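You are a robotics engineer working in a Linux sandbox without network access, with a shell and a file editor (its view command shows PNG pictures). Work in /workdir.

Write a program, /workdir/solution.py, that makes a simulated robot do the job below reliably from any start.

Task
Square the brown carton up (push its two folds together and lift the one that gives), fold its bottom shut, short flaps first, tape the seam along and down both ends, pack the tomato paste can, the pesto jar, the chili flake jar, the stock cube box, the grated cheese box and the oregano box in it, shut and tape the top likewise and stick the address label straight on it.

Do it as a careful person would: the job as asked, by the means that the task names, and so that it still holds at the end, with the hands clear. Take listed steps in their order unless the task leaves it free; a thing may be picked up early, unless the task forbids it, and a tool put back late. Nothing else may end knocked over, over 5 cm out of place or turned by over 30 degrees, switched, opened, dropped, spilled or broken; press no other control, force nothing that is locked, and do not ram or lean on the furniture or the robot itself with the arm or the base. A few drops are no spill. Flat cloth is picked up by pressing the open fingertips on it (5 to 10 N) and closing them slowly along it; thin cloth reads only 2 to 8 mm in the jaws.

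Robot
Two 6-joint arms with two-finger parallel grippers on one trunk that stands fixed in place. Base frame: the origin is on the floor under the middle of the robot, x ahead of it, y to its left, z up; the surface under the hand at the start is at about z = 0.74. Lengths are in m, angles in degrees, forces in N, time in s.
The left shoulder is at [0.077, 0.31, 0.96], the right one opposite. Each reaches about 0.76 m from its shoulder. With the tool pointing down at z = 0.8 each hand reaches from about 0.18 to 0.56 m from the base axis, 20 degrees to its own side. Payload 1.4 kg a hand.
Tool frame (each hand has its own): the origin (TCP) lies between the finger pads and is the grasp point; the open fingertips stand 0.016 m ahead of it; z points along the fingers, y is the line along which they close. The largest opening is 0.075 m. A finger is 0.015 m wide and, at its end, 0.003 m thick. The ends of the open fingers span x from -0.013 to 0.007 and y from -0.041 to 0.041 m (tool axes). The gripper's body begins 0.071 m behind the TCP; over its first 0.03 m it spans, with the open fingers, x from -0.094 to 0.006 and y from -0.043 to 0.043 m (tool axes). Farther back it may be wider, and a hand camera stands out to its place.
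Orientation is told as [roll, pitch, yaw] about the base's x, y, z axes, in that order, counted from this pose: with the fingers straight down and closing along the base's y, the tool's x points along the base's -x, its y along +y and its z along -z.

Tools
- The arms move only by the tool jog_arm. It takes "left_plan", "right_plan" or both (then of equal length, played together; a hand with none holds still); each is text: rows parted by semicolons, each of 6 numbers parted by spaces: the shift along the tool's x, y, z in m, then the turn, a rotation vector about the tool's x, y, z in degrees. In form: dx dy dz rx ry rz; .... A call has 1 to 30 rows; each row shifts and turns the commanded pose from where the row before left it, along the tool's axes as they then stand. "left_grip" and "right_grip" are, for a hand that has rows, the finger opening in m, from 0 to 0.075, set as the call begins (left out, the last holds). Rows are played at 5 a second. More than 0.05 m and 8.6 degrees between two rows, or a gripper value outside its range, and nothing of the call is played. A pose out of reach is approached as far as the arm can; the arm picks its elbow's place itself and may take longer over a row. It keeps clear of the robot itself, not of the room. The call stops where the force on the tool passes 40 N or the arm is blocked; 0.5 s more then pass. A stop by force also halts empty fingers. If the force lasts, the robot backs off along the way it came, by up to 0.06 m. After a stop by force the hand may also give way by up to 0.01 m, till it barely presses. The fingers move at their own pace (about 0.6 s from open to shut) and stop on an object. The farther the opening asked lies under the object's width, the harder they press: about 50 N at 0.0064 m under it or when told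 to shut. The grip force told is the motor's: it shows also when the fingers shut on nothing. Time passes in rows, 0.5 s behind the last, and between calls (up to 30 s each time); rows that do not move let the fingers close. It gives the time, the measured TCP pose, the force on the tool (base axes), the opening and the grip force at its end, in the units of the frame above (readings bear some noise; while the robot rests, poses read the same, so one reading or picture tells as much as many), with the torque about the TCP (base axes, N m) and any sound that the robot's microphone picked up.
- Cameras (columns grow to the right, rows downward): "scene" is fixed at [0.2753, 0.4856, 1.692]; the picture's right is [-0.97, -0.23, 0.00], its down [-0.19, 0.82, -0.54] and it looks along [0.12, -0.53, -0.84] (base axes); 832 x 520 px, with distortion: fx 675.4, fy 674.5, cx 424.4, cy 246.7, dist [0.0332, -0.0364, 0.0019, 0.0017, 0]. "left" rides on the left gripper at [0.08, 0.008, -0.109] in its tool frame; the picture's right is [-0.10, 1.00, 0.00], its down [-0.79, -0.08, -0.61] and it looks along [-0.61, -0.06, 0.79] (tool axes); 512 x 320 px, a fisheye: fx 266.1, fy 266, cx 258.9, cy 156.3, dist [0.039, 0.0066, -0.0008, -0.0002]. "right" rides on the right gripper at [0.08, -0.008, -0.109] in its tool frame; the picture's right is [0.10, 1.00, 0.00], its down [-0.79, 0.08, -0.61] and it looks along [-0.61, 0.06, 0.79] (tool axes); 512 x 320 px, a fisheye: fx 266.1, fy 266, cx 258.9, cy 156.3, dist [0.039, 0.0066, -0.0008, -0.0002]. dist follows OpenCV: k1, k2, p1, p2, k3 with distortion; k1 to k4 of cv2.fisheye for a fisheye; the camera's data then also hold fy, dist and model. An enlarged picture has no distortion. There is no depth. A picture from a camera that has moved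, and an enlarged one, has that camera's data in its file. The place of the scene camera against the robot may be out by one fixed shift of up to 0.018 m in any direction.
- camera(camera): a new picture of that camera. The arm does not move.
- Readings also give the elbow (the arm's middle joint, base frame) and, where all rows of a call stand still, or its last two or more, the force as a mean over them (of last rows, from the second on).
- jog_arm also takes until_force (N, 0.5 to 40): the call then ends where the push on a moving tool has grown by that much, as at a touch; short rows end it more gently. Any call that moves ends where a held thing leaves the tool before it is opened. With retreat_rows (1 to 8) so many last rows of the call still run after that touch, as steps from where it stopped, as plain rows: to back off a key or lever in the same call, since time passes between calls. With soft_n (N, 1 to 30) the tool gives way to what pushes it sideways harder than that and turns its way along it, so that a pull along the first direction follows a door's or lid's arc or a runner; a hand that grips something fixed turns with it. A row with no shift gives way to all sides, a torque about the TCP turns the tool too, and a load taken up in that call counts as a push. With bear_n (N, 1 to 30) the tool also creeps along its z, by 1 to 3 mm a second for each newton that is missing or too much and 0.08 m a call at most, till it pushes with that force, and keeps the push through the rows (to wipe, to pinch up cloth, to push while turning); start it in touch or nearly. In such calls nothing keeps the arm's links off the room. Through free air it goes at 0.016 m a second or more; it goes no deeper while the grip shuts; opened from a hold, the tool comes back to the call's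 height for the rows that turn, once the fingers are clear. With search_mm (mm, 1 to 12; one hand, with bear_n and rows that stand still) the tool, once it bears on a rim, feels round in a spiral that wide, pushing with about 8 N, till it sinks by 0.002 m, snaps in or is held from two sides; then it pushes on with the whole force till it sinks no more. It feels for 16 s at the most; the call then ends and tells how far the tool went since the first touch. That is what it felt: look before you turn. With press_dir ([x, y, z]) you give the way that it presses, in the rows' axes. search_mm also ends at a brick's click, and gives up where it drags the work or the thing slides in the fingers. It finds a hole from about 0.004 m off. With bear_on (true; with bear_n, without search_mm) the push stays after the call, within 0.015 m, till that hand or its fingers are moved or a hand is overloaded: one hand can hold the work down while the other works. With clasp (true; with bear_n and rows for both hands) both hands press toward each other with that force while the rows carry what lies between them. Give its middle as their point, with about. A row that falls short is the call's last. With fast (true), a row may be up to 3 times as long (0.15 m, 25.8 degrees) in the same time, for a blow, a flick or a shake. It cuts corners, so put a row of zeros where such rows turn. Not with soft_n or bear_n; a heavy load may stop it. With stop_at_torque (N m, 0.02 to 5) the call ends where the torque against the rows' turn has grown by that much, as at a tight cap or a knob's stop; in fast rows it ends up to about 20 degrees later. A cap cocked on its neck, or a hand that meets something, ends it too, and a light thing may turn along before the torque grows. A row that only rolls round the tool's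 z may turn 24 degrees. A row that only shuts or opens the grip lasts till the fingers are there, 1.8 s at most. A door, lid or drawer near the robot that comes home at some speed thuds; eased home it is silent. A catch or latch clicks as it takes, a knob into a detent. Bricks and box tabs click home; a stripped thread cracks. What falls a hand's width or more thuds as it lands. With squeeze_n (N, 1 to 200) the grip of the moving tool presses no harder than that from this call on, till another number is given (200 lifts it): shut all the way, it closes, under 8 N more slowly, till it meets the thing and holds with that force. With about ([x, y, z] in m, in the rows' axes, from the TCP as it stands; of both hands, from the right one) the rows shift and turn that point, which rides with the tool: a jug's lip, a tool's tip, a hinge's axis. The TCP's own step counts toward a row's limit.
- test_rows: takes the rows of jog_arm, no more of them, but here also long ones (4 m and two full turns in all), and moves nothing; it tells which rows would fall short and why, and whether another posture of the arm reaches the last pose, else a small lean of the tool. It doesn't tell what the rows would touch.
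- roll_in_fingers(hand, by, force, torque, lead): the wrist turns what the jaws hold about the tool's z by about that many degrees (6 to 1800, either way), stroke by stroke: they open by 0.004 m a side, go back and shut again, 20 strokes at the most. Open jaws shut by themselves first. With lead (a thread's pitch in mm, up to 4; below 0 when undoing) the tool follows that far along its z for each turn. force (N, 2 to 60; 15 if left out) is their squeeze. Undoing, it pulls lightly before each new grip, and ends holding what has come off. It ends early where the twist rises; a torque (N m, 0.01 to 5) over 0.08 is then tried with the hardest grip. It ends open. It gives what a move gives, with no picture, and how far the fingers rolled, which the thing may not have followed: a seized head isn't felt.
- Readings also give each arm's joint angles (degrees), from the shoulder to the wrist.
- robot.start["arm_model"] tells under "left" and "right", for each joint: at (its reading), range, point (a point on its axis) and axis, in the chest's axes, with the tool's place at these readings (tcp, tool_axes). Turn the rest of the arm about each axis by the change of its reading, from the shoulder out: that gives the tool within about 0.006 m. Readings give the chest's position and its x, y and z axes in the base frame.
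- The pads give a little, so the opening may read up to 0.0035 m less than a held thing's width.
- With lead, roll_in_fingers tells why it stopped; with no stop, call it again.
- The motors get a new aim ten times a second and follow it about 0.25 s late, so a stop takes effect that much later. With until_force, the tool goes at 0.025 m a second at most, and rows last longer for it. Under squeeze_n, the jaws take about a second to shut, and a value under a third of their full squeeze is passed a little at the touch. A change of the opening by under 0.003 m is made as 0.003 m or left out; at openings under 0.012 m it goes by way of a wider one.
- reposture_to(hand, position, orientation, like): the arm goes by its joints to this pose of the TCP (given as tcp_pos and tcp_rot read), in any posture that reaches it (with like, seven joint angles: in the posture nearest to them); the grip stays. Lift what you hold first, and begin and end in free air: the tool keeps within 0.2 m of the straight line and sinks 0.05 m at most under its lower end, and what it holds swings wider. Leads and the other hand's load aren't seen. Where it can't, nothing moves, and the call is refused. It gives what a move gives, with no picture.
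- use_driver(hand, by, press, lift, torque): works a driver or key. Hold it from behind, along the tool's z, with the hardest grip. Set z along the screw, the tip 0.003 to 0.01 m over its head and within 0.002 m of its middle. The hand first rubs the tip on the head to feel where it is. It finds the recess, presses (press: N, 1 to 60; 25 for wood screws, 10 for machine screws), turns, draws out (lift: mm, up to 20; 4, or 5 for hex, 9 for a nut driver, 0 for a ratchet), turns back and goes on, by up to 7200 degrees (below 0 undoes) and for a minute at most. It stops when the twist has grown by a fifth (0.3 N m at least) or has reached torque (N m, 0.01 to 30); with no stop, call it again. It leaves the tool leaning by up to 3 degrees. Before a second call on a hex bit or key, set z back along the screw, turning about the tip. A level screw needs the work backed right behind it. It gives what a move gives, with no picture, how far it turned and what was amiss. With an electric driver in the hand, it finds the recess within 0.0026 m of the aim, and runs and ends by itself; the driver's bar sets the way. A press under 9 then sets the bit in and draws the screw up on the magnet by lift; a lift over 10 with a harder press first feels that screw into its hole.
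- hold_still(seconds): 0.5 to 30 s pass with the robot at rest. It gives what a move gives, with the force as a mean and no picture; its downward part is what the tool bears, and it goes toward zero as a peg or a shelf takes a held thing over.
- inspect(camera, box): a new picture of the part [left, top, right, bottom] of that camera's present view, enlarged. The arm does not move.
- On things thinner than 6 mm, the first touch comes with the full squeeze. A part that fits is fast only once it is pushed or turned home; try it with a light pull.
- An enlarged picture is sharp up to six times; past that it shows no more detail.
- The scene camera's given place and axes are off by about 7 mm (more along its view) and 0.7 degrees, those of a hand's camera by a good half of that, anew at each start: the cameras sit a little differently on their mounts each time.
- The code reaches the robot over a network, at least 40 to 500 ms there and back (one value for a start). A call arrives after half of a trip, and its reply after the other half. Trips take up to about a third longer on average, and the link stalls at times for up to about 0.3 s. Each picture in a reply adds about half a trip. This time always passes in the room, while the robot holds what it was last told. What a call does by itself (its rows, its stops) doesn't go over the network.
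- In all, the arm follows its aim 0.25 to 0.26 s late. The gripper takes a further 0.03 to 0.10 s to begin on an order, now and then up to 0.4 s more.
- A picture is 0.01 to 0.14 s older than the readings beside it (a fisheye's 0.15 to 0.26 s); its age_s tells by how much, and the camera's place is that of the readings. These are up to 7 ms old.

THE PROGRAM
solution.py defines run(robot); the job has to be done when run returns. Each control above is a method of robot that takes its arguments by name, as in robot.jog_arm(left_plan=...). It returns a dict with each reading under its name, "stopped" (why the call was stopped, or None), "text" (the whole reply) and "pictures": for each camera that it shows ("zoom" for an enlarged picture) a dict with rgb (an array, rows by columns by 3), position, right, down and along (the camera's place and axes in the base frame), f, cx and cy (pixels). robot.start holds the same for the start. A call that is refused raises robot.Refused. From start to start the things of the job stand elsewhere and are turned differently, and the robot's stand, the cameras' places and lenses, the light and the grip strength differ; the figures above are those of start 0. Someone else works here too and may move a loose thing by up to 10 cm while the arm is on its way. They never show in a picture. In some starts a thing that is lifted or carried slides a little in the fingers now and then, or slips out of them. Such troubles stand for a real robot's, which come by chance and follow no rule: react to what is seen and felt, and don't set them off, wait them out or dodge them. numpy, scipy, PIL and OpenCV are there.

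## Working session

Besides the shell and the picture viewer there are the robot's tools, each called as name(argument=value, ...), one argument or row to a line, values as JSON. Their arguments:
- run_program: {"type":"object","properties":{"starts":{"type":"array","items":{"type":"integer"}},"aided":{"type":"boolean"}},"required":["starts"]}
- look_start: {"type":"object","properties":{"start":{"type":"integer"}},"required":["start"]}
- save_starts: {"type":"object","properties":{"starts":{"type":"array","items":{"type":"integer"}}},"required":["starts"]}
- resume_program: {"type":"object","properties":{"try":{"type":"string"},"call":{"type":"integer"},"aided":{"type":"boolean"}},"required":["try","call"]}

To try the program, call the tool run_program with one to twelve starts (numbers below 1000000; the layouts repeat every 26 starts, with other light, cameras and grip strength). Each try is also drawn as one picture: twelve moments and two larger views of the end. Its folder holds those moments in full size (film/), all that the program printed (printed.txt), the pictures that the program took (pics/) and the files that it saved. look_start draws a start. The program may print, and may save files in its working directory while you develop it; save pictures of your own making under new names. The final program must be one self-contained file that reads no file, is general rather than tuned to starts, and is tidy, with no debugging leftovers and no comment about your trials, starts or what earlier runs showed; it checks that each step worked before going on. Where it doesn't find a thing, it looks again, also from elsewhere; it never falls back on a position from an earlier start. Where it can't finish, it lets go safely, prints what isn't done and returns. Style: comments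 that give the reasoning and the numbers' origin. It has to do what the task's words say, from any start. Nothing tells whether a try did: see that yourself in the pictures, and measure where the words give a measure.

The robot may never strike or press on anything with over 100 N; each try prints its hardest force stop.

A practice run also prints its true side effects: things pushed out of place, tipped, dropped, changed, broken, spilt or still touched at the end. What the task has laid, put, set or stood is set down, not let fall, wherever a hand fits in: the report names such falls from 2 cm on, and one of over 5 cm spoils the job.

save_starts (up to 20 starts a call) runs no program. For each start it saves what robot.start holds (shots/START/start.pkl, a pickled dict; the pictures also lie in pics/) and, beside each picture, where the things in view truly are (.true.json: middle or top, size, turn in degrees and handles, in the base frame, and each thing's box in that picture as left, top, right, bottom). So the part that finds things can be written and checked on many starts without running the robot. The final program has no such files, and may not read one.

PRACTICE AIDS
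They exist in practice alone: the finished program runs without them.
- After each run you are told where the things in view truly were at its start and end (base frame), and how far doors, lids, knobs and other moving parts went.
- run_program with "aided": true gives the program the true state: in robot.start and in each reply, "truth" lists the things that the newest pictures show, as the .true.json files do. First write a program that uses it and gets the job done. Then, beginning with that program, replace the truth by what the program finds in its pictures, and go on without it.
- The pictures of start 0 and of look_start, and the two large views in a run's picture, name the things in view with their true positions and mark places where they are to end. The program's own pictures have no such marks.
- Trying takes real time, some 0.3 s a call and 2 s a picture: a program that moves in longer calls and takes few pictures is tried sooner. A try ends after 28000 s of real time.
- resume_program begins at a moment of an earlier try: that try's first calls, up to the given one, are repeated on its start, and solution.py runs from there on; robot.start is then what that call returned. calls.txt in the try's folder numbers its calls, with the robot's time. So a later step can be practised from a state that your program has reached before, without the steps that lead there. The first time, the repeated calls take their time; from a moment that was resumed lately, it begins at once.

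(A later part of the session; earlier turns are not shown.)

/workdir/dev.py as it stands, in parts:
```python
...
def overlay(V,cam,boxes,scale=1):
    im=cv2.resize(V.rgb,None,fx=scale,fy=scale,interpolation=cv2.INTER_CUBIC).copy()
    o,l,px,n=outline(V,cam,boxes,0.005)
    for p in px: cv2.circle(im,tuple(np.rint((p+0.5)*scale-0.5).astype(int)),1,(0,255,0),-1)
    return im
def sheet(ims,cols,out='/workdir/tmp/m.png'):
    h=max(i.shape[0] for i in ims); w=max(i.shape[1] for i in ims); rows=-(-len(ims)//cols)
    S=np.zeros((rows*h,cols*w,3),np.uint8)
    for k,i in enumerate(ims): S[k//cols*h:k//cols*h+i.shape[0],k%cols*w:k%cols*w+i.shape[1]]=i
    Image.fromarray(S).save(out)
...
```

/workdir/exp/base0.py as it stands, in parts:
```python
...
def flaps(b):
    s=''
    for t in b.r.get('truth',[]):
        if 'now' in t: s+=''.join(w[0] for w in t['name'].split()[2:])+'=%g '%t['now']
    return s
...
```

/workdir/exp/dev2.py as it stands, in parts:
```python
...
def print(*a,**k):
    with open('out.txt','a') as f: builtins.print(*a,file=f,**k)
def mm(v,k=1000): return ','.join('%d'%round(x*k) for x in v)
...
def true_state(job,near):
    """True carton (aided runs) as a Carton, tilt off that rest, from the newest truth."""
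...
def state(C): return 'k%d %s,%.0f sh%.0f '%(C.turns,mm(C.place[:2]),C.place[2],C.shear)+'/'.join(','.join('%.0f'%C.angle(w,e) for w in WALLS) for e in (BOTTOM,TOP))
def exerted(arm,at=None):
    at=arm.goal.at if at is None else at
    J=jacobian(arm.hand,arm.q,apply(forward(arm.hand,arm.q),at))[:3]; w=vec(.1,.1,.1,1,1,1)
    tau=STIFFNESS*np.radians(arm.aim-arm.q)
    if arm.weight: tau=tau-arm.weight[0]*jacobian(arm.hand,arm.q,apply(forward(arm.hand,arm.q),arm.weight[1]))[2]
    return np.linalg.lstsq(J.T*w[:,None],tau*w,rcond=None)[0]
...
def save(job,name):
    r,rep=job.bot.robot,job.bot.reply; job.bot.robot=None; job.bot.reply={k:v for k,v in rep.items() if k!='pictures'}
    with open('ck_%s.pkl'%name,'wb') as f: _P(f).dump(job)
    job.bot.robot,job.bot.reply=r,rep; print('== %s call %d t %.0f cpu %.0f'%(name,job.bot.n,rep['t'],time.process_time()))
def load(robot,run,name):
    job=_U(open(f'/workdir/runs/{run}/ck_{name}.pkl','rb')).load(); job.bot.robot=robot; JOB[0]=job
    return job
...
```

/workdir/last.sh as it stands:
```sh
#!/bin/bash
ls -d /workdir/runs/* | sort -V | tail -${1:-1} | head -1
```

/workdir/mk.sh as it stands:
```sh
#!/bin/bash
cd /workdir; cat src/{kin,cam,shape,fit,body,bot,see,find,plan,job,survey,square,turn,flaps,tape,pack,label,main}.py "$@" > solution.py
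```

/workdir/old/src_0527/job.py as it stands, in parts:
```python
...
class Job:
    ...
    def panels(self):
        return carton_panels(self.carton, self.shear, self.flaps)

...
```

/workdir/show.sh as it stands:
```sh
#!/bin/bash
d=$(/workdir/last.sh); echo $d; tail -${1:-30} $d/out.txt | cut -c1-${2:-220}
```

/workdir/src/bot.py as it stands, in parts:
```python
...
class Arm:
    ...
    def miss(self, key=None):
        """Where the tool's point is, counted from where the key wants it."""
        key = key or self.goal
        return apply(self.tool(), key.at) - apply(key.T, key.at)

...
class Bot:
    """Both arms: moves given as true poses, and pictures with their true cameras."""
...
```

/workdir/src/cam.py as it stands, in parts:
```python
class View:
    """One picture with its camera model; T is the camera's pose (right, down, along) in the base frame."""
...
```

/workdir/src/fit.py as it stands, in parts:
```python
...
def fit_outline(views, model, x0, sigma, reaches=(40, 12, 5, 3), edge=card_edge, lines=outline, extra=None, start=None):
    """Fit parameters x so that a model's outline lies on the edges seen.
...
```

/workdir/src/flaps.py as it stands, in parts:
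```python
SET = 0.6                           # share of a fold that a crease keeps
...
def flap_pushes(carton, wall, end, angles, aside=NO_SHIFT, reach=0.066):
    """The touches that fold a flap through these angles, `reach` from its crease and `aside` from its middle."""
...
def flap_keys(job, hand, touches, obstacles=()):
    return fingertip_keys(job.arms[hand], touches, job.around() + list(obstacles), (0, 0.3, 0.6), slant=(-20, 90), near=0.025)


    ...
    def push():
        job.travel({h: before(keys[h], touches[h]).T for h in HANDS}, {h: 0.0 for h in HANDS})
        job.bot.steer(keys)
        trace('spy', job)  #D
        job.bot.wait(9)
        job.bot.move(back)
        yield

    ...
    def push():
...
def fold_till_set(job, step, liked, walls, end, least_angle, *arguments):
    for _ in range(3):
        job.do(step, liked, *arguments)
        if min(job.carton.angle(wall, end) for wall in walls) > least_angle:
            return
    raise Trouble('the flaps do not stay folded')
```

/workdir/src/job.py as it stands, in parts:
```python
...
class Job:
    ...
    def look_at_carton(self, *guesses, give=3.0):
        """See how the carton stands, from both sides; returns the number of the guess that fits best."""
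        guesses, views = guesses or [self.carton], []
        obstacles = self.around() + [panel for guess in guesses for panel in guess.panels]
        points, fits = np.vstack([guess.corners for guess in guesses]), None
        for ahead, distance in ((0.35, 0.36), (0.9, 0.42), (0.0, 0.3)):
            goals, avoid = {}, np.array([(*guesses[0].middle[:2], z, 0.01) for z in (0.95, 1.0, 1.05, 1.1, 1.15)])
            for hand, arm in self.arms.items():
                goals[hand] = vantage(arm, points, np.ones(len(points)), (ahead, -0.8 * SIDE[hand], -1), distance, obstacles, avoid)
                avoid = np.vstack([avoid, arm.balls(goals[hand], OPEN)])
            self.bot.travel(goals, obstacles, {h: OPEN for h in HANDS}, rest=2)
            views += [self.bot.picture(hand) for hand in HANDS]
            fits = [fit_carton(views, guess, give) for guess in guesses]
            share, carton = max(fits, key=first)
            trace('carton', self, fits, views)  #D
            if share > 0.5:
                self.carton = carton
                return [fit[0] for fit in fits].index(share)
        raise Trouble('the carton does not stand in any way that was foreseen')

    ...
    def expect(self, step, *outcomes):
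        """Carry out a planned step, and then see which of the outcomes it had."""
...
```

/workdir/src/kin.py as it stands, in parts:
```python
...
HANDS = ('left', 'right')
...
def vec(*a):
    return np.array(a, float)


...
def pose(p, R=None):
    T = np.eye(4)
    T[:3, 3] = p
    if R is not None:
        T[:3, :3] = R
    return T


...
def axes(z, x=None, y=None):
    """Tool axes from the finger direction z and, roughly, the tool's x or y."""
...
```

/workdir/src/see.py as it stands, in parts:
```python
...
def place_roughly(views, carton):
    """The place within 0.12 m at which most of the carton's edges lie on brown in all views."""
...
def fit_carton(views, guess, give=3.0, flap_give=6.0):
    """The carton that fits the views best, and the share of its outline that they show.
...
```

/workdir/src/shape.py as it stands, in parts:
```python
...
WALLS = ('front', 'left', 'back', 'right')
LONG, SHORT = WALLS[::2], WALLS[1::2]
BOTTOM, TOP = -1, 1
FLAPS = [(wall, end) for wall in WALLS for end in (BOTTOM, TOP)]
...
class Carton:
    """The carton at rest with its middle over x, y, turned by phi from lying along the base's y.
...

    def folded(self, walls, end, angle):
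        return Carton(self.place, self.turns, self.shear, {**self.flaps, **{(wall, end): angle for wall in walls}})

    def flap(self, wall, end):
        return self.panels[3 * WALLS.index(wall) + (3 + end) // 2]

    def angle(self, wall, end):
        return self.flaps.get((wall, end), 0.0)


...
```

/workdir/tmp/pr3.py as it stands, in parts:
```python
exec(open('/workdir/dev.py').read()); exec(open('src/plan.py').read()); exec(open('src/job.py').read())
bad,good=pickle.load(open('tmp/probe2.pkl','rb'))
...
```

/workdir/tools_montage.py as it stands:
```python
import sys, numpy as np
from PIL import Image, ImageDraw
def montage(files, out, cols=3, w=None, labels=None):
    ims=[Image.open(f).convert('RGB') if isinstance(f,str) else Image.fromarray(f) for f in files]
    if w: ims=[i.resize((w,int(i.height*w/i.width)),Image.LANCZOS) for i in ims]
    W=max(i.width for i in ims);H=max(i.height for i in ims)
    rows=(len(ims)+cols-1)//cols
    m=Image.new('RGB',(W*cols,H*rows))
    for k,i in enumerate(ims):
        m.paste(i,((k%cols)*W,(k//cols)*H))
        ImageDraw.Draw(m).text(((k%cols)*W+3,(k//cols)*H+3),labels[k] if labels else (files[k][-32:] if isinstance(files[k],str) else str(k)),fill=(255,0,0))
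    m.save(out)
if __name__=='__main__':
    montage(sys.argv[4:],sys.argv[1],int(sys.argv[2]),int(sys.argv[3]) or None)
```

```bash
cd /workdir && sed -n '/^def place_roughly/,$p' src/see.py && cat src/fit.py && cat dev.py | head -40 && ls runs/087_start7
```

```text
def place_roughly(views, carton):
    """The place within 0.12 m at which most of the carton's edges lie on brown in all views."""
    home = carton.at((0, 0, 0))
    points = np.vstack([apply(F, half * vec(a, 0, b) * 0.93) for F, half in home.panels for a in (-1, 0, 1) for b in (-1, 1)])
    brown = [cv2.blur(np.where(v.hidden, 0.7, warmth(v.smooth) > 0.58).astype(np.float32), (5, 5)) - 0.7 for v in views]
    rng, scale = np.random.default_rng(0), vec(0.05, 0.05, 10)
    tries = rng.normal(size=(1500, 3))
    for spread in (0.3, 0.12, 0.05, 0.0):
        places = carton.place + scale * tries
        world = points @ Rotation.from_euler('z', places[:, 2:], degrees=True).as_matrix().transpose(0, 2, 1)
        world += places[:, None] * (1, 1, 0)
        merit = sum(v.sample(v.project(world), b).mean(1) for v, b in zip(views, brown)) - 0.003 * (tries ** 2).sum(1)
        best = tries[np.argsort(-merit)[:12]]
        tries = np.vstack([best, np.repeat(best, 40, 0) + spread * rng.normal(size=(480, 3))])
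    return carton.at(carton.place + scale * best[0])


def fit_carton(views, guess, give=3.0, flap_give=6.0):
    """The carton that fits the views best, and the share of its outline that they show.

    Its shear may differ from the guess by `give` degrees or so, a flap that is not taped down by `flap_give`.
    """
    loose = [f for f in FLAPS if guess.angle(*f) != 90.0]

    def carton(x):
        return Carton(x[:3], guess.turns, x[3], {**guess.flaps, **dict(zip(loose, x[4:]))})

    fits = []
    for start in (guess, place_roughly(views, guess)):
        x, _, shares = fit_outline(views, lambda x: (carton(x).panels, [v.T for v in views]),
                                   np.r_[start.place, guess.shear, [guess.angle(*f) for f in loose]],
                                   [0.012, 0.012, 4.0, give] + [flap_give] * len(loose), (24, 10, 5, 3))
        fits.append((np.mean(shares), carton(x)))
    return max(fits, key=first)


def card_edge(view, pixels, normals, reach):
    """How much each place along the normals looks like brown card ending in front of something pale."""
    s = np.arange(-reach - 6, reach + 6.01, 0.5)
    places = pixels[:, None] + s[None, :, None] * normals[:, None]
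    colour = np.log(view.sample(places, view.smooth) + 8)
    warm = colour[..., 0] - colour[..., 2]          # card reads 0.8 to 1.0, the table 0.2 to 0.35
    blue = np.exp(colour[..., 2])
    rise = (blue[:, 14:-10] - blue[:, 10:-14]) / blue[:, 16:-8]
    score = np.clip(rise, 0, 1) * (warm[:, :-24] > 0.58) * (warm[:, 18:-6] < 0.55)
    return score * view.visible(places[:, 12:-12])


def any_edge(view, pixels, normals, reach):
    """How sharply the colour changes at each place along the normals."""
    places = pixels[:, None] + np.arange(-reach - 1, reach + 1.01, 0.5)[None, :, None] * normals[:, None]
    colour = np.log(view.sample(places, view.smooth) + 8)
    return np.tanh(1.5 * np.linalg.norm(colour[:, 4:] - colour[:, :-4], axis=2)) * view.visible(places[:, 2:-2])


def fit_outline(views, model, x0, sigma, reaches=(40, 12, 5, 3), edge=card_edge, lines=outline, extra=None, start=None):
    """Fit parameters x so that a model's outline lies on the edges seen.

    model(x) gives the boxes and a camera pose for each view; sigma is how far x may lie from x0;
    extra(x) gives further misfits, in units of their errors.
    Returns x, its covariance and, per view, the share of outline points that found an edge.
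    """
    x0, sigma = np.asarray(x0, float), np.asarray(sigma, float)
    x, rng = x0 if start is None else start, np.random.default_rng(0)
    for reach in reaches:
        boxes, cameras = model(x)
        seen = [lines(v, c, boxes) for v, c in zip(views, cameras)]
        if sum(len(s[0]) for s in seen) < 12:
            return x, np.diag(sigma ** 2), [0.0] * len(views)
        columns = []
        for step in np.diag(sigma * 0.01):
            moved, cameras = model(x + step)
            columns.append(np.concatenate([((v.project(placed(moved, o, p), c) - px) * n).sum(1)
                                           for v, c, (o, p, px, n) in zip(views, cameras, seen)]) * 100)
        J = np.column_stack(columns)
        score = np.vstack([edge(v, s[2], s[3], reach) for v, s in zip(views, seen) if len(s[0])])
        here = (x - x0) / sigma
        if reach > 15:
            x = x + sigma * vote(J, score, here, rng)
            continue
        offset, strength = peaks(score)
        found = strength > 0.12
        move, prior, pull = np.zeros(len(x)), np.eye(len(x)), -here
        if extra:
            misfit = extra(x)
            K = np.column_stack([(extra(x + step) - misfit) * 100 for step in np.diag(sigma * 0.01)])
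            prior, pull = prior + K.T @ K, pull - K.T @ misfit
        for scale in (reach / 2, reach / 4, max(reach / 8, 0.5)):
            weight = found / (1 + ((offset - J @ move) / scale) ** 2) ** 2
            # Neighbouring points share their errors, so each counts as if it were good to 2 pixels only.
            H = J.T @ (J * weight[:, None]) / 4 + prior
            move = np.linalg.solve(H, J.T @ (weight * offset) / 4 + pull)
        x = x + sigma * move
    good = found & (np.abs(offset - J @ move) < 1.5)
    parts = np.split(good, np.cumsum([len(s[0]) for s in seen])[:-1])
    return x, np.linalg.inv(H) * np.outer(sigma, sigma), [p.sum() / max(len(p), 1) for p in parts]


def peaks(score):
    """Place (pixels from the middle) and height of each row's best edge, nearer ones preferred."""
    middle = (score.shape[1] - 1) / 2
    i = np.argmax(score * (1 - 0.4 * np.abs(np.arange(score.shape[1]) - middle) / middle), 1)
    window = np.clip(i[:, None] + np.arange(-3, 4), 0, score.shape[1] - 1)
    near = np.take_along_axis(score, window, 1)
    top = near.max(1)
    weight = np.maximum(near - 0.5 * top[:, None], 0) + 1e-9
    return ((window * weight).sum(1) / weight.sum(1) - middle) / 2, top


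def vote(J, score, here, rng):
    """Coarse search: the step (in sigmas) that lays most outline points near an edge."""
    rows = np.arange(len(score))[::max(1, len(score) // 250)]
    middle = (score.shape[1] - 1) // 2
    hit = (score[rows] > 0.12).astype(np.float32)
    tries = rng.normal(size=(3000, J.shape[1])) - here
    for width, spread in ((14, 0.35), (8, 0.15), (4, 0.06), (2, 0.0)):
        soft = cv2.blur(cv2.dilate(hit, np.ones((1, 2 * width + 1))), (2 * width + 1, 1))
        soft[:, [0, -1]] = 0
        place = np.clip(np.rint(2 * tries @ J[rows].T).astype(int) + middle, 0, 2 * middle)
        merit = soft[np.arange(len(rows)), place].mean(1) - 0.003 * ((tries + here) ** 2).sum(1)
        best = tries[np.argsort(-merit)[:20]]
        tries = np.vstack([best, np.repeat(best, 60, 0) + spread * rng.normal(size=(1200, J.shape[1]))])
    return best[0]
import sys, os, json, pickle, glob
sys.path.insert(0,'/workdir')
exec(open('/workdir/src/kin.py').read()); exec(open('/workdir/src/cam.py').read())
for _f in ('shape','fit','body','bot','see','find'): exec(open(f'/workdir/src/{_f}.py').read())
from PIL import Image, ImageDraw
from tools_montage import montage
np.set_printoptions(precision=4,suppress=True,linewidth=170)
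def loadview(f):
    d=json.load(open(f[:-4]+'.json')); d['rgb']=np.array(Image.open(f).convert('RGB')); return View(d)
def q6(r,h):
    q=r[h+'_joint angles']; return np.array(q[:2]+q[3:])
def truth0(s):
    T={}
    for c in ('scene','left','right'):
        for t in json.load(open(f'/workdir/shots/{s%26}/pics/000_{c}.true.json'))['things']: T[t['name']]=t
    return T
def last(n=1):
    return sorted(glob.glob('/workdir/runs/*'),key=lambda f:int(os.path.basename(f).split('_')[0]))[-n]

def overlay(V,cam,boxes,scale=1):
    im=cv2.resize(V.rgb,None,fx=scale,fy=scale,interpolation=cv2.INTER_CUBIC).copy()
    o,l,px,n=outline(V,cam,boxes,0.005)
    for p in px: cv2.circle(im,tuple(np.rint((p+0.5)*scale-0.5).astype(int)),1,(0,255,0),-1)
    return im
def sheet(ims,cols,out='/workdir/tmp/m.png'):
    h=max(i.shape[0] for i in ims); w=max(i.shape[1] for i in ims); rows=-(-len(ims)//cols)
    S=np.zeros((rows*h,cols*w,3),np.uint8)
    for k,i in enumerate(ims): S[k//cols*h:k//cols*h+i.shape[0],k%cols*w:k%cols*w+i.shape[1]]=i
    Image.fromarray(S).save(out)
CAL={**pickle.load(open('/workdir/tmp/cal_a.pkl','rb')),**pickle.load(open('/workdir/tmp/cal_b.pkl','rb'))}
def views_of(n):
    d=glob.glob('/workdir/runs/07[89]_start%d'%n)[0]; out={}; arms={}
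    for h in HANDS: A=arms[h]=Arm.__new__(Arm); A.hand=h; A.error,A.mount=CAL[n][h]
    for k,vs in pickle.load(open(d+'/views.pkl','rb')).items():
        out[k]=[]
        for a in vs:
            V=View.__new__(View); V.__dict__.update(a); V.smooth=cv2.GaussianBlur(V.rgb.astype(np.float32),(0,0),0.7); out[k].append(V)
            if V.hand:
                V.old=V.T; V.T=arms[V.hand].camera(V.q)
                if k.endswith('zoom'): W=out[k[:-5]][-1]; V.T=W.T@inv(W.old)@V.old
calls.txt
film
film.png
out.txt
pics
printed.txt
solution.py
views_0157_carton.pkl
views_0160_carton.pkl
views_0163_carton.pkl
```

```bash
cd /workdir && cat >> dev.py <<'EOF'
def kept(run,n):
    f=glob.glob('/workdir/runs/%s*/views_%04d_*.pkl'%(run,n))[0]; vs,T=pickle.load(open(f,'rb')); out=[]
    for a in vs:
        V=View.__new__(View); V.__dict__.update(a); V.smooth=cv2.GaussianBlur(V.rgb.astype(np.float32),(0,0),0.7); out.append(V)
    return out,T
EOF
cat > tmp/v1.py <<'EOF'
exec(open('/workdir/dev.py').read())
vs,_=kept('087',163)
C=Carton((0.443,-0.177,35),1,64.7)
sheet([overlay(v,v.T,C.panels) for v in vs],3)
for g in (C,Carton((0.44,-0.18,18),1,88)):
  for n in (2,4,6):
    s,c=fit_carton(vs[:n],g); print(n,s,c.place,c.shear)
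EOF
python3 tmp/v1.py
```

```text
2 0.6774050836550837 [ 0.4402 -0.1787 34.409 ] 67.59811168615869
4 0.6644122057976248 [ 0.4428 -0.1757 34.7724] 66.13123285907983
6 0.6990981199390065 [ 0.4426 -0.1755 34.5793] 66.41696111628877
2 0.32333333333333336 [ 0.424  -0.1627 34.4806] 87.67500326490598
4 0.4828213094446001 [ 0.4534 -0.1783 30.8348] 75.95392453355231
6 0.37166916488077834 [ 0.4521 -0.1793 28.5416] 78.25815751137498
```

View /workdir/tmp/m.png

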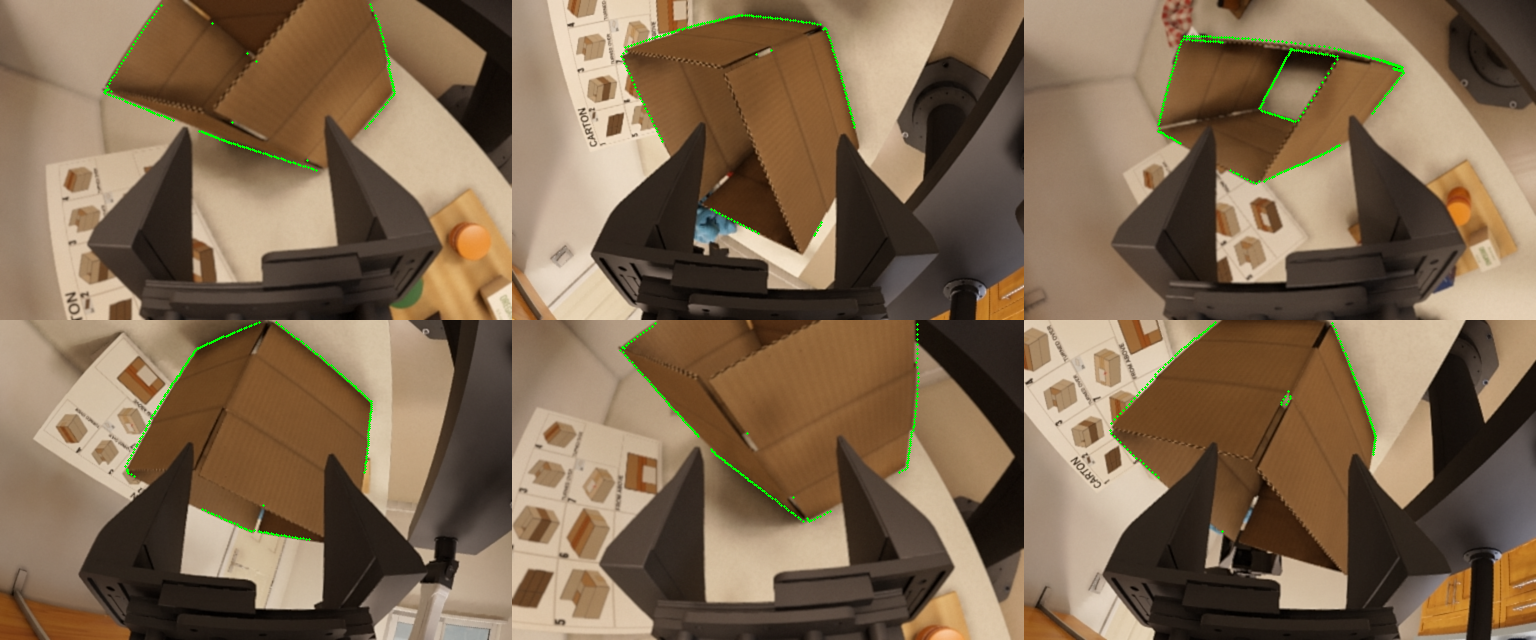

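```bash
cd /workdir && cat src/flaps.py
```

```text
SET = 0.6                           # share of a fold that a crease keeps
CREASE = 1.6                        # N m that a metre of crease takes to fold
HEEL = vec(-0.095, 0, -0.042)       # the fingers' rear corner, tool frame


def flap_pushes(carton, wall, end, angles, aside=NO_SHIFT, reach=0.066):
    """The touches that fold a flap through these angles, `reach` from its crease and `aside` from its middle."""
    moments = CREASE * (LENGTH if wall in LONG else WIDTH) * np.interp(angles - angles[0], (0, 10, 50), (0, 0.65, 1))
    touches = []
    for angle, moment in zip(angles, moments):
        state = carton.folded([wall], end, angle)
        F = state.flap(wall, end)[0]
        push = end * F[:3, 1]
        touches.append(Touch(apply(F, (0, -end * BOARD / 2, reach - FLAP / 2)) + aside, push, moment / reach * push,
                             state.panels, rot(F[:3, 0], -angle * end)))
    return touches


def flap_keys(job, hand, touches, obstacles=()):
    return fingertip_keys(job.arms[hand], touches, job.around() + list(obstacles), (0, 0.3, 0.6), slant=(-20, 90), near=0.025)


def before(keys, touches, i=0):
    return eased(keys[i], -0.016 * touches[i].push)


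def let_rise(keys, touches, i):
    """Back along a push as far as its moment i, and away from the flap."""
    return [eased(key) for key in keys[i:][::-1]] + [before(keys, touches, i)]


def fold(job, carton, walls, end, angle):
    """Fold two opposite flaps in to that angle and let them take a set.

    The carton slides, tips and shears at a fraction of the force that a flap needs, so both hands
    push at once, each on the middle of its flap.
    """
    walls = sorted(walls, key=lambda wall: -carton.flap(wall, end)[0][1, 3])
    starts = [carton.angle(wall, end) for wall in walls]
    advance = (angle - min(starts)) * np.linspace(0, 1, 14) ** 1.25
    one, other = (carton.panels[3 * WALLS.index(wall)][0][:3, 3] for wall in walls)
    fence = pose(carton.middle + 0.22 * Z, axes(Z, x=one - other)), vec(0.001, 0.1, 0.15)       # keeps the hands apart
    keys, touches, back = {}, {}, {}
    for hand, wall, start in zip(HANDS, walls, starts):
        angles = np.minimum(start + advance, angle)
        touches[hand] = flap_pushes(carton, wall, end, angles)
        keys[hand], merit = flap_keys(job, hand, touches[hand], [fence])
        yield merit
        back[hand] = let_rise(keys[hand], touches[hand], np.argmax(angles > SET * angle - 12))
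    yield

    def push():
        job.travel({h: before(keys[h], touches[h]).T for h in HANDS}, {h: 0.0 for h in HANDS})
        job.bot.steer(keys)
        trace('spy', job)  #D
        job.bot.wait(9)
        job.bot.move(back)
        yield

    job.expect(push(), carton.folded(walls, end, SET * angle), carton)


def close_top(job, carton):
    """Fold the long top flaps over the short ones, which spring up too far for them to pass.

    The right hand holds both short flaps down, one under its fingertips and one under their heel, till
    the left has the far flap part way over them; then it folds the near flap against the left's hold.
    """
    bot, right = job.bot, job.arms[RIGHT]
    near, far = sorted(LONG, key=lambda wall: carton.flap(wall, TOP)[0][0, 3])
    flat = carton.folded(SHORT, TOP, 92)

    def hold(aside, lean, height, force=0.0):
        R = rot(Z, carton.place[2] + 90) @ rot(X, lean) @ rot(Y, -39) @ np.diag([1.0, -1.0, -1.0])
        point = carton.middle + (HEIGHT / 2 - BOARD / 2 + height) * Z + aside * carton.across
        return key_at(point, R, (vec(-0.005, 0, 0.016) + HEEL) / 2, -force * Z)

    sweep = [carton.folded([wall], TOP, angle).flap(wall, TOP) for wall, angle in ((far, 0), (far, 15), (far, 30), (far, 42), (near, -8))]
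    merit, *stance = max((min(min(right.margin(hold(*stance, h, 12)) / 12, clearance(right.balls(hold(*stance, h).T, 0), sweep) / 0.015)
                              for h in (-0.012, 0.05)), *stance)
                         for stance in itertools.product(np.arange(-0.04, 0, 0.005), range(-24, 1, 4)))
    yield merit
    holder = functools.partial(hold, *stance)
    far_pushes = flap_pushes(flat, far, TOP, vec(0, 4, 10, 17, 25, 33, 42, 52, 62, 72, 82, 90), 0.015 * carton.along)
    for touch in far_pushes[:7]:
        touch.avoid = np.vstack([right.balls(holder(h).T, 0) for h in (-0.012, 0.04)])
    far_pushes[-1].boxes = far_pushes[-1].boxes + [flat.folded([near], TOP, a).flap(near, TOP) for a in (30, 50, 70)]
    far_pushes[-1].force = -12 * Z
    far_keys, merit = flap_keys(job, LEFT, far_pushes)
    yield merit
    near_pushes = flap_pushes(flat.folded([far], TOP, 90), near, TOP, 90 * np.linspace(0, 1, 10) ** 1.25, -0.015 * carton.along)
    for touch in near_pushes:
        touch.avoid = job.arms[LEFT].balls(far_keys[-1].T, 0)
    near_keys, merit = flap_keys(job, RIGHT, near_pushes)
    yield merit
    yield

    def push():
        job.travel({RIGHT: holder(0.11).T, LEFT: before(far_keys, far_pushes).T}, {h: 0.0 for h in HANDS})
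        bot.move({RIGHT: [holder(0.05)]})
        bot.steer({RIGHT: [holder(*moment) for moment in ((0.045, 0), (0.03, 3), (0.015, 5.5), (0, 7), (-0.009, 8), (-0.009, 8))]})
        bot.steer({LEFT: far_keys[:7]})
        trace('spy', job)  #D
        job.carton = flat.folded([far], TOP, 42)
        bot.move({RIGHT: [holder(0.0, 5), holder(0.02), holder(0.11)]})
        job.travel({RIGHT: before(near_keys, near_pushes).T})
        bot.steer({LEFT: far_keys[6:]})
        bot.steer({RIGHT: near_keys})
        trace('spy', job)  #D
        bot.wait(8)
        bot.move({LEFT: let_rise(far_keys, far_pushes, 6), RIGHT: let_rise(near_keys, near_pushes, 5)})
        yield

    job.expect(push(), flat.folded(LONG, TOP, SET * 90), carton)


def fold_till_set(job, step, liked, walls, end, least_angle, *arguments):
    for _ in range(3):
        job.do(step, liked, *arguments)
        if min(job.carton.angle(wall, end) for wall in walls) > least_angle:
            return
    raise Trouble('the flaps do not stay folded')
```

```bash
cd /workdir && python3 - <<'EOF'
s=open('src/see.py').read()
i=s.index('def fit_carton')
s=s[:i]+'''def fit_carton(views, guess, give=3.0, flap_give=6.0):
    """The carton that fits the views best, and the share of its outline that they show.

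    Its shear may differ from the guess by `give` degrees or so, a flap that is not taped down by `flap_give`.
    """
    loose = [f for f in FLAPS if guess.angle(*f) != 90.0]

    def carton(x):
        return Carton(x[:3], guess.turns, x[3], {**guess.flaps, **dict(zip(loose, x[4:]))})

    def fit(start, reaches):
        x, _, shares = fit_outline(views, lambda x: (carton(x).panels, [v.T for v in views]),
                                   np.r_[start.place, start.shear, [guess.angle(*f) for f in loose]],
                                   [0.012, 0.012, 4.0, give] + [flap_give] * len(loose), reaches)
        return np.mean(shares), carton(x)

    # With its bottom open the carton stays at any shear that it is pushed to, from 60 degrees up.
    limp = guess.shear > 45 and guess.angle('left', BOTTOM) < 45
    starts = [guess] + [place_roughly(views, guess.sheared(guess.shear + more)) for more in (0, -12, -24, 12)[:4 if limp else 1]]
    best = max((fit(start, (24, 10, 5, 3)) for start in starts), key=first)
    return max(best, fit(best[1], (10, 5, 3)), key=lambda found: found[0] - 0.03 * (found is best))
'''
open('src/see.py','w').write(s)
s=open('src/shape.py').read()
s=s.replace('''    def folded(self, walls''','''    def sheared(self, shear):
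        return Carton(self.place, self.turns, shear, self.flaps)

    def folded(self, walls''')
open('src/shape.py','w').write(s)
EOF
cat > tmp/v1.py <<'EOF'
exec(open('/workdir/dev.py').read())
import time
for run,n,g in (('087',163,Carton((0.44,-0.18,18),1,88)),('085',147,Carton((0.44,-0.18,18),1,88)),('085',134,Carton((0.462,-0.216,4),0,88)),('085',75,Carton((0.458,-0.199,5),0))):
  vs,_=kept(run,n)
  for k in range(0,len(vs),2):
    t=time.time(); s,c=fit_carton(vs[k:k+2],g); print(run,n,k,'%.2f'%s,c.place,'%.1f'%c.shear,'%.1fs'%(time.time()-t))
EOF
python3 tmp/v1.py
```

```text
087 163 0 0.67 [ 0.44   -0.1793 34.4475] 68.0 0.9s
087 163 2 0.77 [ 0.4429 -0.1751 34.7677] 66.2 1.0s
087 163 4 0.78 [ 0.4421 -0.1777 34.7555] 67.4 0.9s
085 147 0 0.69 [ 0.4243 -0.1814 36.4377] 67.2 0.9s
085 134 0 0.74 [ 0.4697 -0.222   3.7634] 87.2 0.9s
085 75 0 0.71 [ 0.4669 -0.2436  7.6704] 11.0 0.4s
```

```bash
cd /workdir && python3 - <<'EOF'
s=open('src/flaps.py').read()
old=s[s.index("    The carton slides, tips and shears"):s.index("        keys[hand], merit = flap_keys(job, hand, touches[hand], [fence])")]
new='''    The carton slides, tips and shears at a fraction of the force that a flap needs, so both hands
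    push at once, each on the middle of its flap.  They go as for a square carton, and so draw it square.
    """
    walls, square = sorted(walls, key=lambda wall: -carton.flap(wall, end)[0][1, 3]), carton.sheared(90.0)
    starts = [carton.angle(wall, end) for wall in walls]
    advance = (angle - min(starts)) * np.linspace(0, 1, 14) ** 1.25
    one, other = (carton.panels[3 * WALLS.index(wall)][0][:3, 3] for wall in walls)
    fence = pose(carton.middle + 0.22 * Z, axes(Z, x=one - other)), vec(0.001, 0.1, 0.15)       # keeps the hands apart
    keys, touches, back = {}, {}, {}
    for hand, wall, start in zip(HANDS, walls, starts):
        angles = np.minimum(start + advance, angle)
        touches[hand] = flap_pushes(square, wall, end, angles)
        touches[hand][0].boxes = square.panels + carton.panels
'''
s=s.replace(old,new).replace("job.expect(push(), carton.folded(walls, end, SET * angle), carton)","job.expect(push(), square.folded(walls, end, SET * angle), carton)")
open('src/flaps.py','w').write(s)
s=open('src/job.py').read()
s=s.replace("for ahead, distance in ((0.35, 0.36), (0.9, 0.42), (0.0, 0.3)):","for ahead, distance, enough in ((0.35, 0.38, 0.6), (0.9, 0.44, 0.55), (0.0, 0.32, 0.45)):").replace("if share > 0.5:","if share > enough:")
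open('src/job.py','w').write(s)
EOF
cat > exp/t2.py <<'EOF'
@guarded
def run(robot):
    job=load(robot,'085_start7','up')
    job.carton=Carton((0.426,-0.181,37),1,67)
    job.look_at_carton()
    steer=Bot.steer
    def tr(what,j,*a):
        if what=='steer':
            t=true_state(job,job.carton); print(' '.join(mm(j.arms[h].miss(k))+'F'+mm(exerted(j.arms[h]),1) for h,k in zip(*a)),state(t[0])[:40]+' t%.0f'%t[1] if t else '')
        else: old(what,j,*a)
    old=trace; globals()['trace']=tr
    fold_till_set(job,fold,[(0.44,-0.1,24)],SHORT,BOTTOM,80,SHORT,BOTTOM,147); save(job,'short')
EOF
./mk.sh exp/dev2.py exp/t2.py
```

```text
(no output)
```

resume_program(
  try="085_start7",
  call=147,
  aided=true,
)

```text
start 7: the program ran to its end; ended at 484 s after 58 calls; force stops 0; side effects: none; picture: runs/088_start7/film.png
truly, at the start (base frame, m): brown carton middle [0.451, -0.115, 0.742], turned -85.0 degrees; tomato paste can middle [0.545, 0.136, 0.78], turned 83.0 degrees; brown carton inside top [0.407, -0.119, 0.828], turned -85.0 degrees; pesto jar middle [0.447, 0.14, 0.782], turned 88.0 degrees; chili flake jar middle [0.349, 0.143, 0.784], turned 93.0 degrees; stock cube box middle [0.548, 0.236, 0.764], turned 87.0 degrees; grated cheese box middle [0.45, 0.24, 0.778], turned 92.0 degrees; oregano box middle [0.352, 0.243, 0.774], turned 86.0 degrees; address label middle [0.608, -0.493, 0.815], turned -89.0 degrees; brown carton front bottom flap middle [0.357, -0.123, 0.742], turned to 0.0 degrees (shut 90.0, open 0.0); brown carton left bottom flap middle [0.358, -0.088, 0.749], turned to 0.0 degrees (shut 90.0, open 0.0); brown carton back bottom flap middle [0.373, -0.293, 0.752], turned to 0.0 degrees (shut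 90.0, open 0.0); brown carton left wall middle [0.448, -0.08, 0.749], turned to 2.0 degrees (shut 90.0, open 0.0); brown carton back wall middle [0.467, -0.284, 0.752], turned to 178.0 degrees (shut 90.0, open 0.0); brown carton left top flap middle [0.537, -0.072, 0.749], turned to 0.0 degrees (shut 90.0, open 0.0); brown carton front top flap middle [0.544, -0.106, 0.742], turned to 0.0 degrees (shut 90.0, open 0.0)
truly, at the end (base frame, m): brown carton middle [0.393, -0.244, 0.876], turned -2.0 degrees; tomato paste can middle [0.545, 0.136, 0.78], turned 83.0 degrees; pesto jar middle [0.447, 0.14, 0.782], turned 88.0 degrees; chili flake jar middle [0.349, 0.143, 0.784], turned 93.0 degrees; stock cube box middle [0.548, 0.236, 0.764], turned 87.0 degrees; grated cheese box middle [0.45, 0.24, 0.778], turned 92.0 degrees; oregano box middle [0.352, 0.243, 0.774], turned 86.0 degrees; address label middle [0.608, -0.493, 0.815], turned -89.0 degrees; brown carton front bottom flap middle [0.393, -0.244, 0.97], turned to 0.5 degrees (shut 90.0, open 0.0); brown carton left bottom flap middle [0.314, -0.164, 0.966], turned to 0.0 degrees (shut 90.0, open 0.0); brown carton back bottom flap middle [0.479, -0.094, 0.97], turned to 0.0 degrees (shut 90.0, open 0.0); brown carton left wall middle [0.314, -0.164, 0.876], turned to 61.1 degrees (shut 90.0, open 0.0); brown carton right bottom flap middle [0.557, -0.174, 0.966], turned to 0.4 degrees (shut 90.0, open 0.0); brown carton back wall middle [0.479, -0.094, 0.876], turned to 118.9 degrees (shut 90.0, open 0.0); brown carton front top flap middle [0.393, -0.244, 0.783], turned to 0.1 degrees (shut 90.0, open 0.0); brown carton left top flap middle [0.314, -0.164, 0.787], turned to 0.1 degrees (shut 90.0,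 open 0.0)
truly, parts that move: brown carton front bottom flap turns from 90 (shut) to 0 (open) degrees: 0 at the start, 0 to 0.5 on the way, 0.5 at the end; brown carton left bottom flap turns from 90 (shut) to 0 (open) degrees: 0 at the start, 0 to 0 on the way, 0 at the end; brown carton back bottom flap turns from 90 (shut) to 0 (open) degrees: 0 at the start, 0 to 0 on the way, 0 at the end; brown carton left wall turns from 90 (shut) to 0 (open) degrees: 2 at the start, 2 to 87 on the way, 61.1 at the end; brown carton back wall turns from 90 (shut) to 0 (open) degrees: 178 at the start, 93 to 178 on the way, 118.9 at the end; brown carton left top flap turns from 90 (shut) to 0 (open) degrees: 0 at the start, 0 to 0.1 on the way, 0.1 at the end; brown carton front top flap turns from 90 (shut) to 0 (open) degrees: 0 at the start, 0 to 0.1 on the way, 0.1 at the end; brown carton right bottom flap turns from 90 (shut) to 0 (open) degrees: 0 at the start, 0 to 0.4 on the way, 0.4 at the end
```

```bash
cd /workdir && ./show.sh 60 400
```

```text
/workdir/runs/088_start7
150 LOOK 74 k1 426,-183,37 sh65 2,-2,-0,-3/4,0,-0,3 | true k1 426,-181,37 sh65 0,0,0,0/4,0,-0,3 t0
150 fold (0.426,-0.183,37.1) -0.286
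150 slide (0.44,-0.09,18) 0.313
Backing off: the fingertips met no carton
168 LOOK 85,85 k1 454,-166,55 sh60 -2,2,-0,1/2,5,2,1 | true k1 453,-170,56 sh59 0,0,0,0/0,5,2,1 t0
168 fold (0.454,-0.166,54.6) -0.311
168 slide (0.44,-0.09,12) 0.332
Backing off: the fingertips met no carton
186 LOOK 16,90 k1 442,-168,68 sh62 -1,0,-1,0/-1,2,1,-0 | true k1 440,-170,69 sh63 0,0,0,0/-1,2,1,-0 t0
186 fold (0.442,-0.168,68) -0.781
186 slide (0.44,-0.09,12) 0.478
Backing off: the fingertips met no carton
205 LOOK 16,97 k1 437,-164,88 sh61 -1,0,-1,0/-1,0,3,-2 | true k1 436,-169,88 sh61 0,0,0,0/0,0,3,-2 t0
205 fold (0.437,-0.164,88.3) -0.836
FAILED Traceback (most recent call last):
  File "solution.py", line 2230, in run
    try: f(robot)
         ~^^^^^^^
  File "solution.py", line 2256, in run
    fold_till_set(job,fold,[(0.44,-0.1,24)],SHORT,BOTTOM,80,SHORT,BOTTOM,147); save(job,'short')
    ~~~~~~~~~~~~~^^^^^^^^^^^^^^^^^^^^^^^^^^^^^^^^^^^^^^^^^^^^^^^^^^^^^^^^^^^^
  File "solution.py", line 1910, in fold_till_set
    job.do(step, liked, *arguments)
    ~~~~~~^^^^^^^^^^^^^^^^^^^^^^^^^
  File "solution.py", line 1433, in do
    raise Trouble('the arms find no way to do it')
<run_path>.Trouble: the arms find no way to do it
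```

```bash
cd /workdir && sed -n '/^def axes/,/^def blend/p' src/kin.py; cat src/body.py; cat off.py; cat tmp/p1.py; cat par2.sh
```

```text
def axes(z, x=None, y=None):
    """Tool axes from the finger direction z and, roughly, the tool's x or y."""
    z = unit(z)
    if x is None:
        x = np.cross(y, z)
    x = unit(x - z * np.dot(x, z))
    return np.column_stack([x, np.cross(z, x), z])


def rpy_to_axes(rpy):
    return Rotation.from_euler('xyz', rpy, degrees=True).as_matrix() @ DOWN


def axes_to_rpy(R):
    return Rotation.from_matrix(R @ DOWN.T).as_euler('xyz', degrees=True)


def blend(A, B, s):


OPEN = 0.075
TIP = vec(0.001, 0, 0.016)          # middle of the fingertips' end edge, tool frame


def finger_balls():
    """One finger as small balls (x, y outward from its pad, z, radius), measured on enlarged pictures."""
    balls = []
    for z in (0.0145, 0.008, 0.0, -0.008, -0.016, -0.024, -0.032, -0.04, -0.048):
        rear = np.interp(-z, (-0.016, 0.015, 0.03, 0.042), (-0.005, -0.04, -0.06, -0.095))
        thick = np.interp(-z, (-0.016, 0.045), (0.003, 0.024))
        for x in np.linspace(0.007, rear, int((0.007 - rear) / 0.009) + 2):
            radius = thick * np.interp(x, (rear, 0.007), (0.6, 1)) / 2
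            balls.append((np.clip(x, rear + radius, 0.007 - radius), radius, z, radius))
    return np.array(balls)


FINGER = finger_balls()
# Rail plate, motor, the camera's stalk and the camera (tool frame).
PALM = np.array([(x, y, -0.067, 0.013) for x in np.linspace(-0.083, -0.005, 6) for y in np.linspace(-0.03, 0.03, 5)]
                + [(-0.044, 0, z, 0.032) for z in np.arange(-0.1, -0.17, -0.015)]
                + [(x, 0, -0.125, 0.007) for x in np.arange(-0.005, 0.07, 0.01)]
                + [(0.08, 0, -0.115, 0.019)])
# Link number, place in the zero posture (y from the arm's plane) and radius; last the wrist motor's flat end.
LINKS = np.array([(1, 0.08, 0, 1.05, 0.05), (1, 0.08, 0, 1.14, 0.05), (2, 0.08, 0, 1.224, 0.055), (2, 0.14, 0, 1.28, 0.045),
                  (2, 0.2, 0, 1.284, 0.042), (2, 0.26, 0, 1.284, 0.042), (3, 0.325, 0, 1.284, 0.048), (3, 0.36, 0, 1.32, 0.035),
                  (4, 0.399, 0, 1.284, 0.036), (3, 0.399, 0, 1.325, 0.032), (3, 0.399, 0, 1.345, 0.032)]
                 + [(3, *(rot(Z, a) @ vec(0.021, 0, 0) + (0.399, 0, 1.365)), 0.012) for a in range(0, 360, 45)])


@functools.lru_cache(64)
def hand_balls(gap):
    fingers = [FINGER * [1, s, 1, 1] + [0, s * gap / 2, 0, 0] for s in (-1, 1)]
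    return np.vstack(fingers + [PALM])


def arm_balls(hand, T, gap, load=None):
    """The arm with its tool at T as balls in the base frame; load is what it holds, in the tool frame."""
    frames = np.array(link_frames(hand, inverse(hand, T))[0])[LINKS[:, 0].astype(int)]
    places = np.einsum('nij,nj->ni', frames[:, :3, :3], LINKS[:, 1:4] + 0.3 * SIDE[hand] * Y) + frames[:, :3, 3]
    links = np.column_stack([places, LINKS[:, 4]])
    riding = hand_balls(gap) if load is None else np.vstack([hand_balls(gap), load])
    return np.vstack([links, carried(riding, T)])


def box(centre, size, yaw=0.0):
    return pose(centre, rot(Z, yaw)), np.asarray(size, float) / 2


def gaps(balls, solids):
    """Distance of each ball (columns) from each solid (rows); negative where they overlap.

    A solid is (pose, half sizes): a box, or with no second size a cylinder about its z.
    """
    frames, half = np.array([T for T, _ in solids]), np.array([h for _, h in solids])
    d = np.abs((balls[None, :, :3] - frames[:, None, :3, 3]) @ frames[:, :3, :3])
    turned_ones = half[:, 1] == 0
    d[turned_ones, :, 0] = np.hypot(d[turned_ones, :, 0], d[turned_ones, :, 1])
    d[turned_ones, :, 1] = -1
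    d -= half[:, None]
    return np.linalg.norm(np.maximum(d, 0), axis=2) + np.minimum(d.max(2), 0) - balls[:, 3]


def distances(balls, solids):
    return gaps(balls, solids).min(0)


def clearance(balls, solids):
    return gaps(balls, solids).min()


def skin(solid):
    """A solid's upright sides as balls without size."""
    T, half = solid
    ring = np.array([rot(Z, a)[:2, 0] for a in range(0, 360, 15)])
    ring = ring * half[0] if half[1] == 0 else ring / np.abs(ring).max(1, keepdims=True) * half[:2]
    return np.array([(*apply(T, (*p, z)), 0.0) for p in ring for z in (-half[2], 0, half[2])])


def carried(balls, T):
    return np.column_stack([apply(T, balls[:, :3]), balls[:, 3]])


def apart(a, b):
    """Least distance between two sets of balls."""
    return (cdist(a[:, :3], b[:, :3]) - a[:, 3:] - b[:, 3]).min()


# The robot's shelf and the posts that its arms stand on, each with the margin that the robot itself keeps.
SHELF = box((-0.03, 0, 0.829), (0.396, 0.856, 0.078))
POSTS = [(pose((0.06, 0.3 * s, 0.935)), vec(0.072, 0, 0.076)) for s in SIDE.values()]


def body_room(balls):
    """How much nearer to its own body the robot would let an arm come."""
    return min(clearance(balls[2:], [SHELF]), clearance(balls[6:], POSTS), apart(balls[len(LINKS):], balls[:3]))
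# offline header: solution.py's names + lay(n) -> Job with true things, no robot
import os,sys,pickle,builtins,json,glob,time
os.makedirs('/workdir/tmp/dry',exist_ok=True); os.chdir('/workdir/tmp/dry')
for _f in 'kin cam shape fit body bot see find plan job survey square turn flaps tape pack label main'.split(): exec(compile(open(f'/workdir/src/{_f}.py').read(),f'/workdir/src/{_f}.py','exec'))
def trace(*a): pass
np.set_printoptions(precision=3,suppress=True,linewidth=170)
LAY=[n for n in range(25) if n!=23]
EDGE={0:25,1:30,2:30,3:30,4:30,5:25,6:25,8:30,9:25,10:25,11:30,12:25,13:25,15:30,16:30,17:35,18:25,19:35,20:25,21:25,22:35}
def layout_truth(n):
    if n==7: return pickle.load(open('/workdir/runs/033_start7/ck_survey.pkl','rb'))[1]['truth']
    return json.load(open(glob.glob('/workdir/runs/07[89]_start%d/truth.json'%n)[0]))
def lay(n,empty=False):
    class R: start=pickle.load(open(f'/workdir/shots/{n}/start.pkl','rb'))
    job=Job(R); T=job.T=layout_truth(n); job.things={}; g=T['goods board']['centre']
    job.table_edge=EDGE.get(n,5*round((g[0]-0.205)*20))/100
    for k,name in (('goods board','goods board'),('packing board','gun board'),('label feeder','feeder')):
        if k in T: t=T[k]; job.things[name]=box(t['centre'],t['size'],t['yaw'])
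    for k in GOODS: job.things[k]=pose(T[k]['centre'],rot(Z,T[k]['yaw'])),half_of(k)
    t=T['red tape gun']; job.gun=pose(vec(*t['centre'])+rot(Z,t['yaw']-90)@vec(0.0164,-0.049,-0.006),rot(Z,t['yaw']-180)@DOWN); job.things.update(gun_solids(job.gun))
    t=T['address label']; job.label=pose(t['centre'],rot(Z,t['yaw']+90))@pose((-0.057,0,0)); job.things['label']=job.label@pose((0.015,0,0)),vec(0.015,0.038,0.002)
    c=T.get('carton leaflet',dict(centre=[job.table_edge+0.575,g[1]-0.3],yaw=-90))
    job.things['card']=(pose([*c['centre'][:2],TABLE],rot(Z,c['yaw']+90))@pose([-0.096,0,0],rot(Y,25))@pose([0.02,0,0.15]),vec(0.02,0.22,0.15))
    c=T['brown carton']; job.carton=Carton(vec(*c['centre'][:2],c['yaw']+90)-0.085*rot(Z,c['yaw']+90)[:,1])
    if empty: job.things={'card':box((1.2,0,0.9),(0.1,0.1,0.1))}; job.table_edge=0.2
    return job
exec(open('/workdir/off.py').read())
def trace(what,job,*a):
    if what=='note': print(*[x.round(2) if isinstance(x,np.ndarray) else '%.2f'%x if isinstance(x,float) else x for x in a],end=' ; ')
def expect(self,step,*o): self.carton=o[0]
Job.expect=expect
for n in LAY[int(sys.argv[1])::2]:
    job=lay(n); t0=time.time(); print(n,end=' ')
    try: square_up(job); turn_to(job,1,[(0.44,-0.1,24)])
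    except Trouble as t: print('TROUBLE',t,end='')
    print('%.0fs'%(time.time()-t0),flush=True)
#!/bin/bash
export OMP_NUM_THREADS=1; cd /workdir; f=$1; shift
python3 $f 0 "$@" > tmp/a.txt 2>&1 & python3 $f 1 "$@" > tmp/b.txt 2>&1; wait; cat tmp/a.txt tmp/b.txt | sort -n -s -k1,1
```

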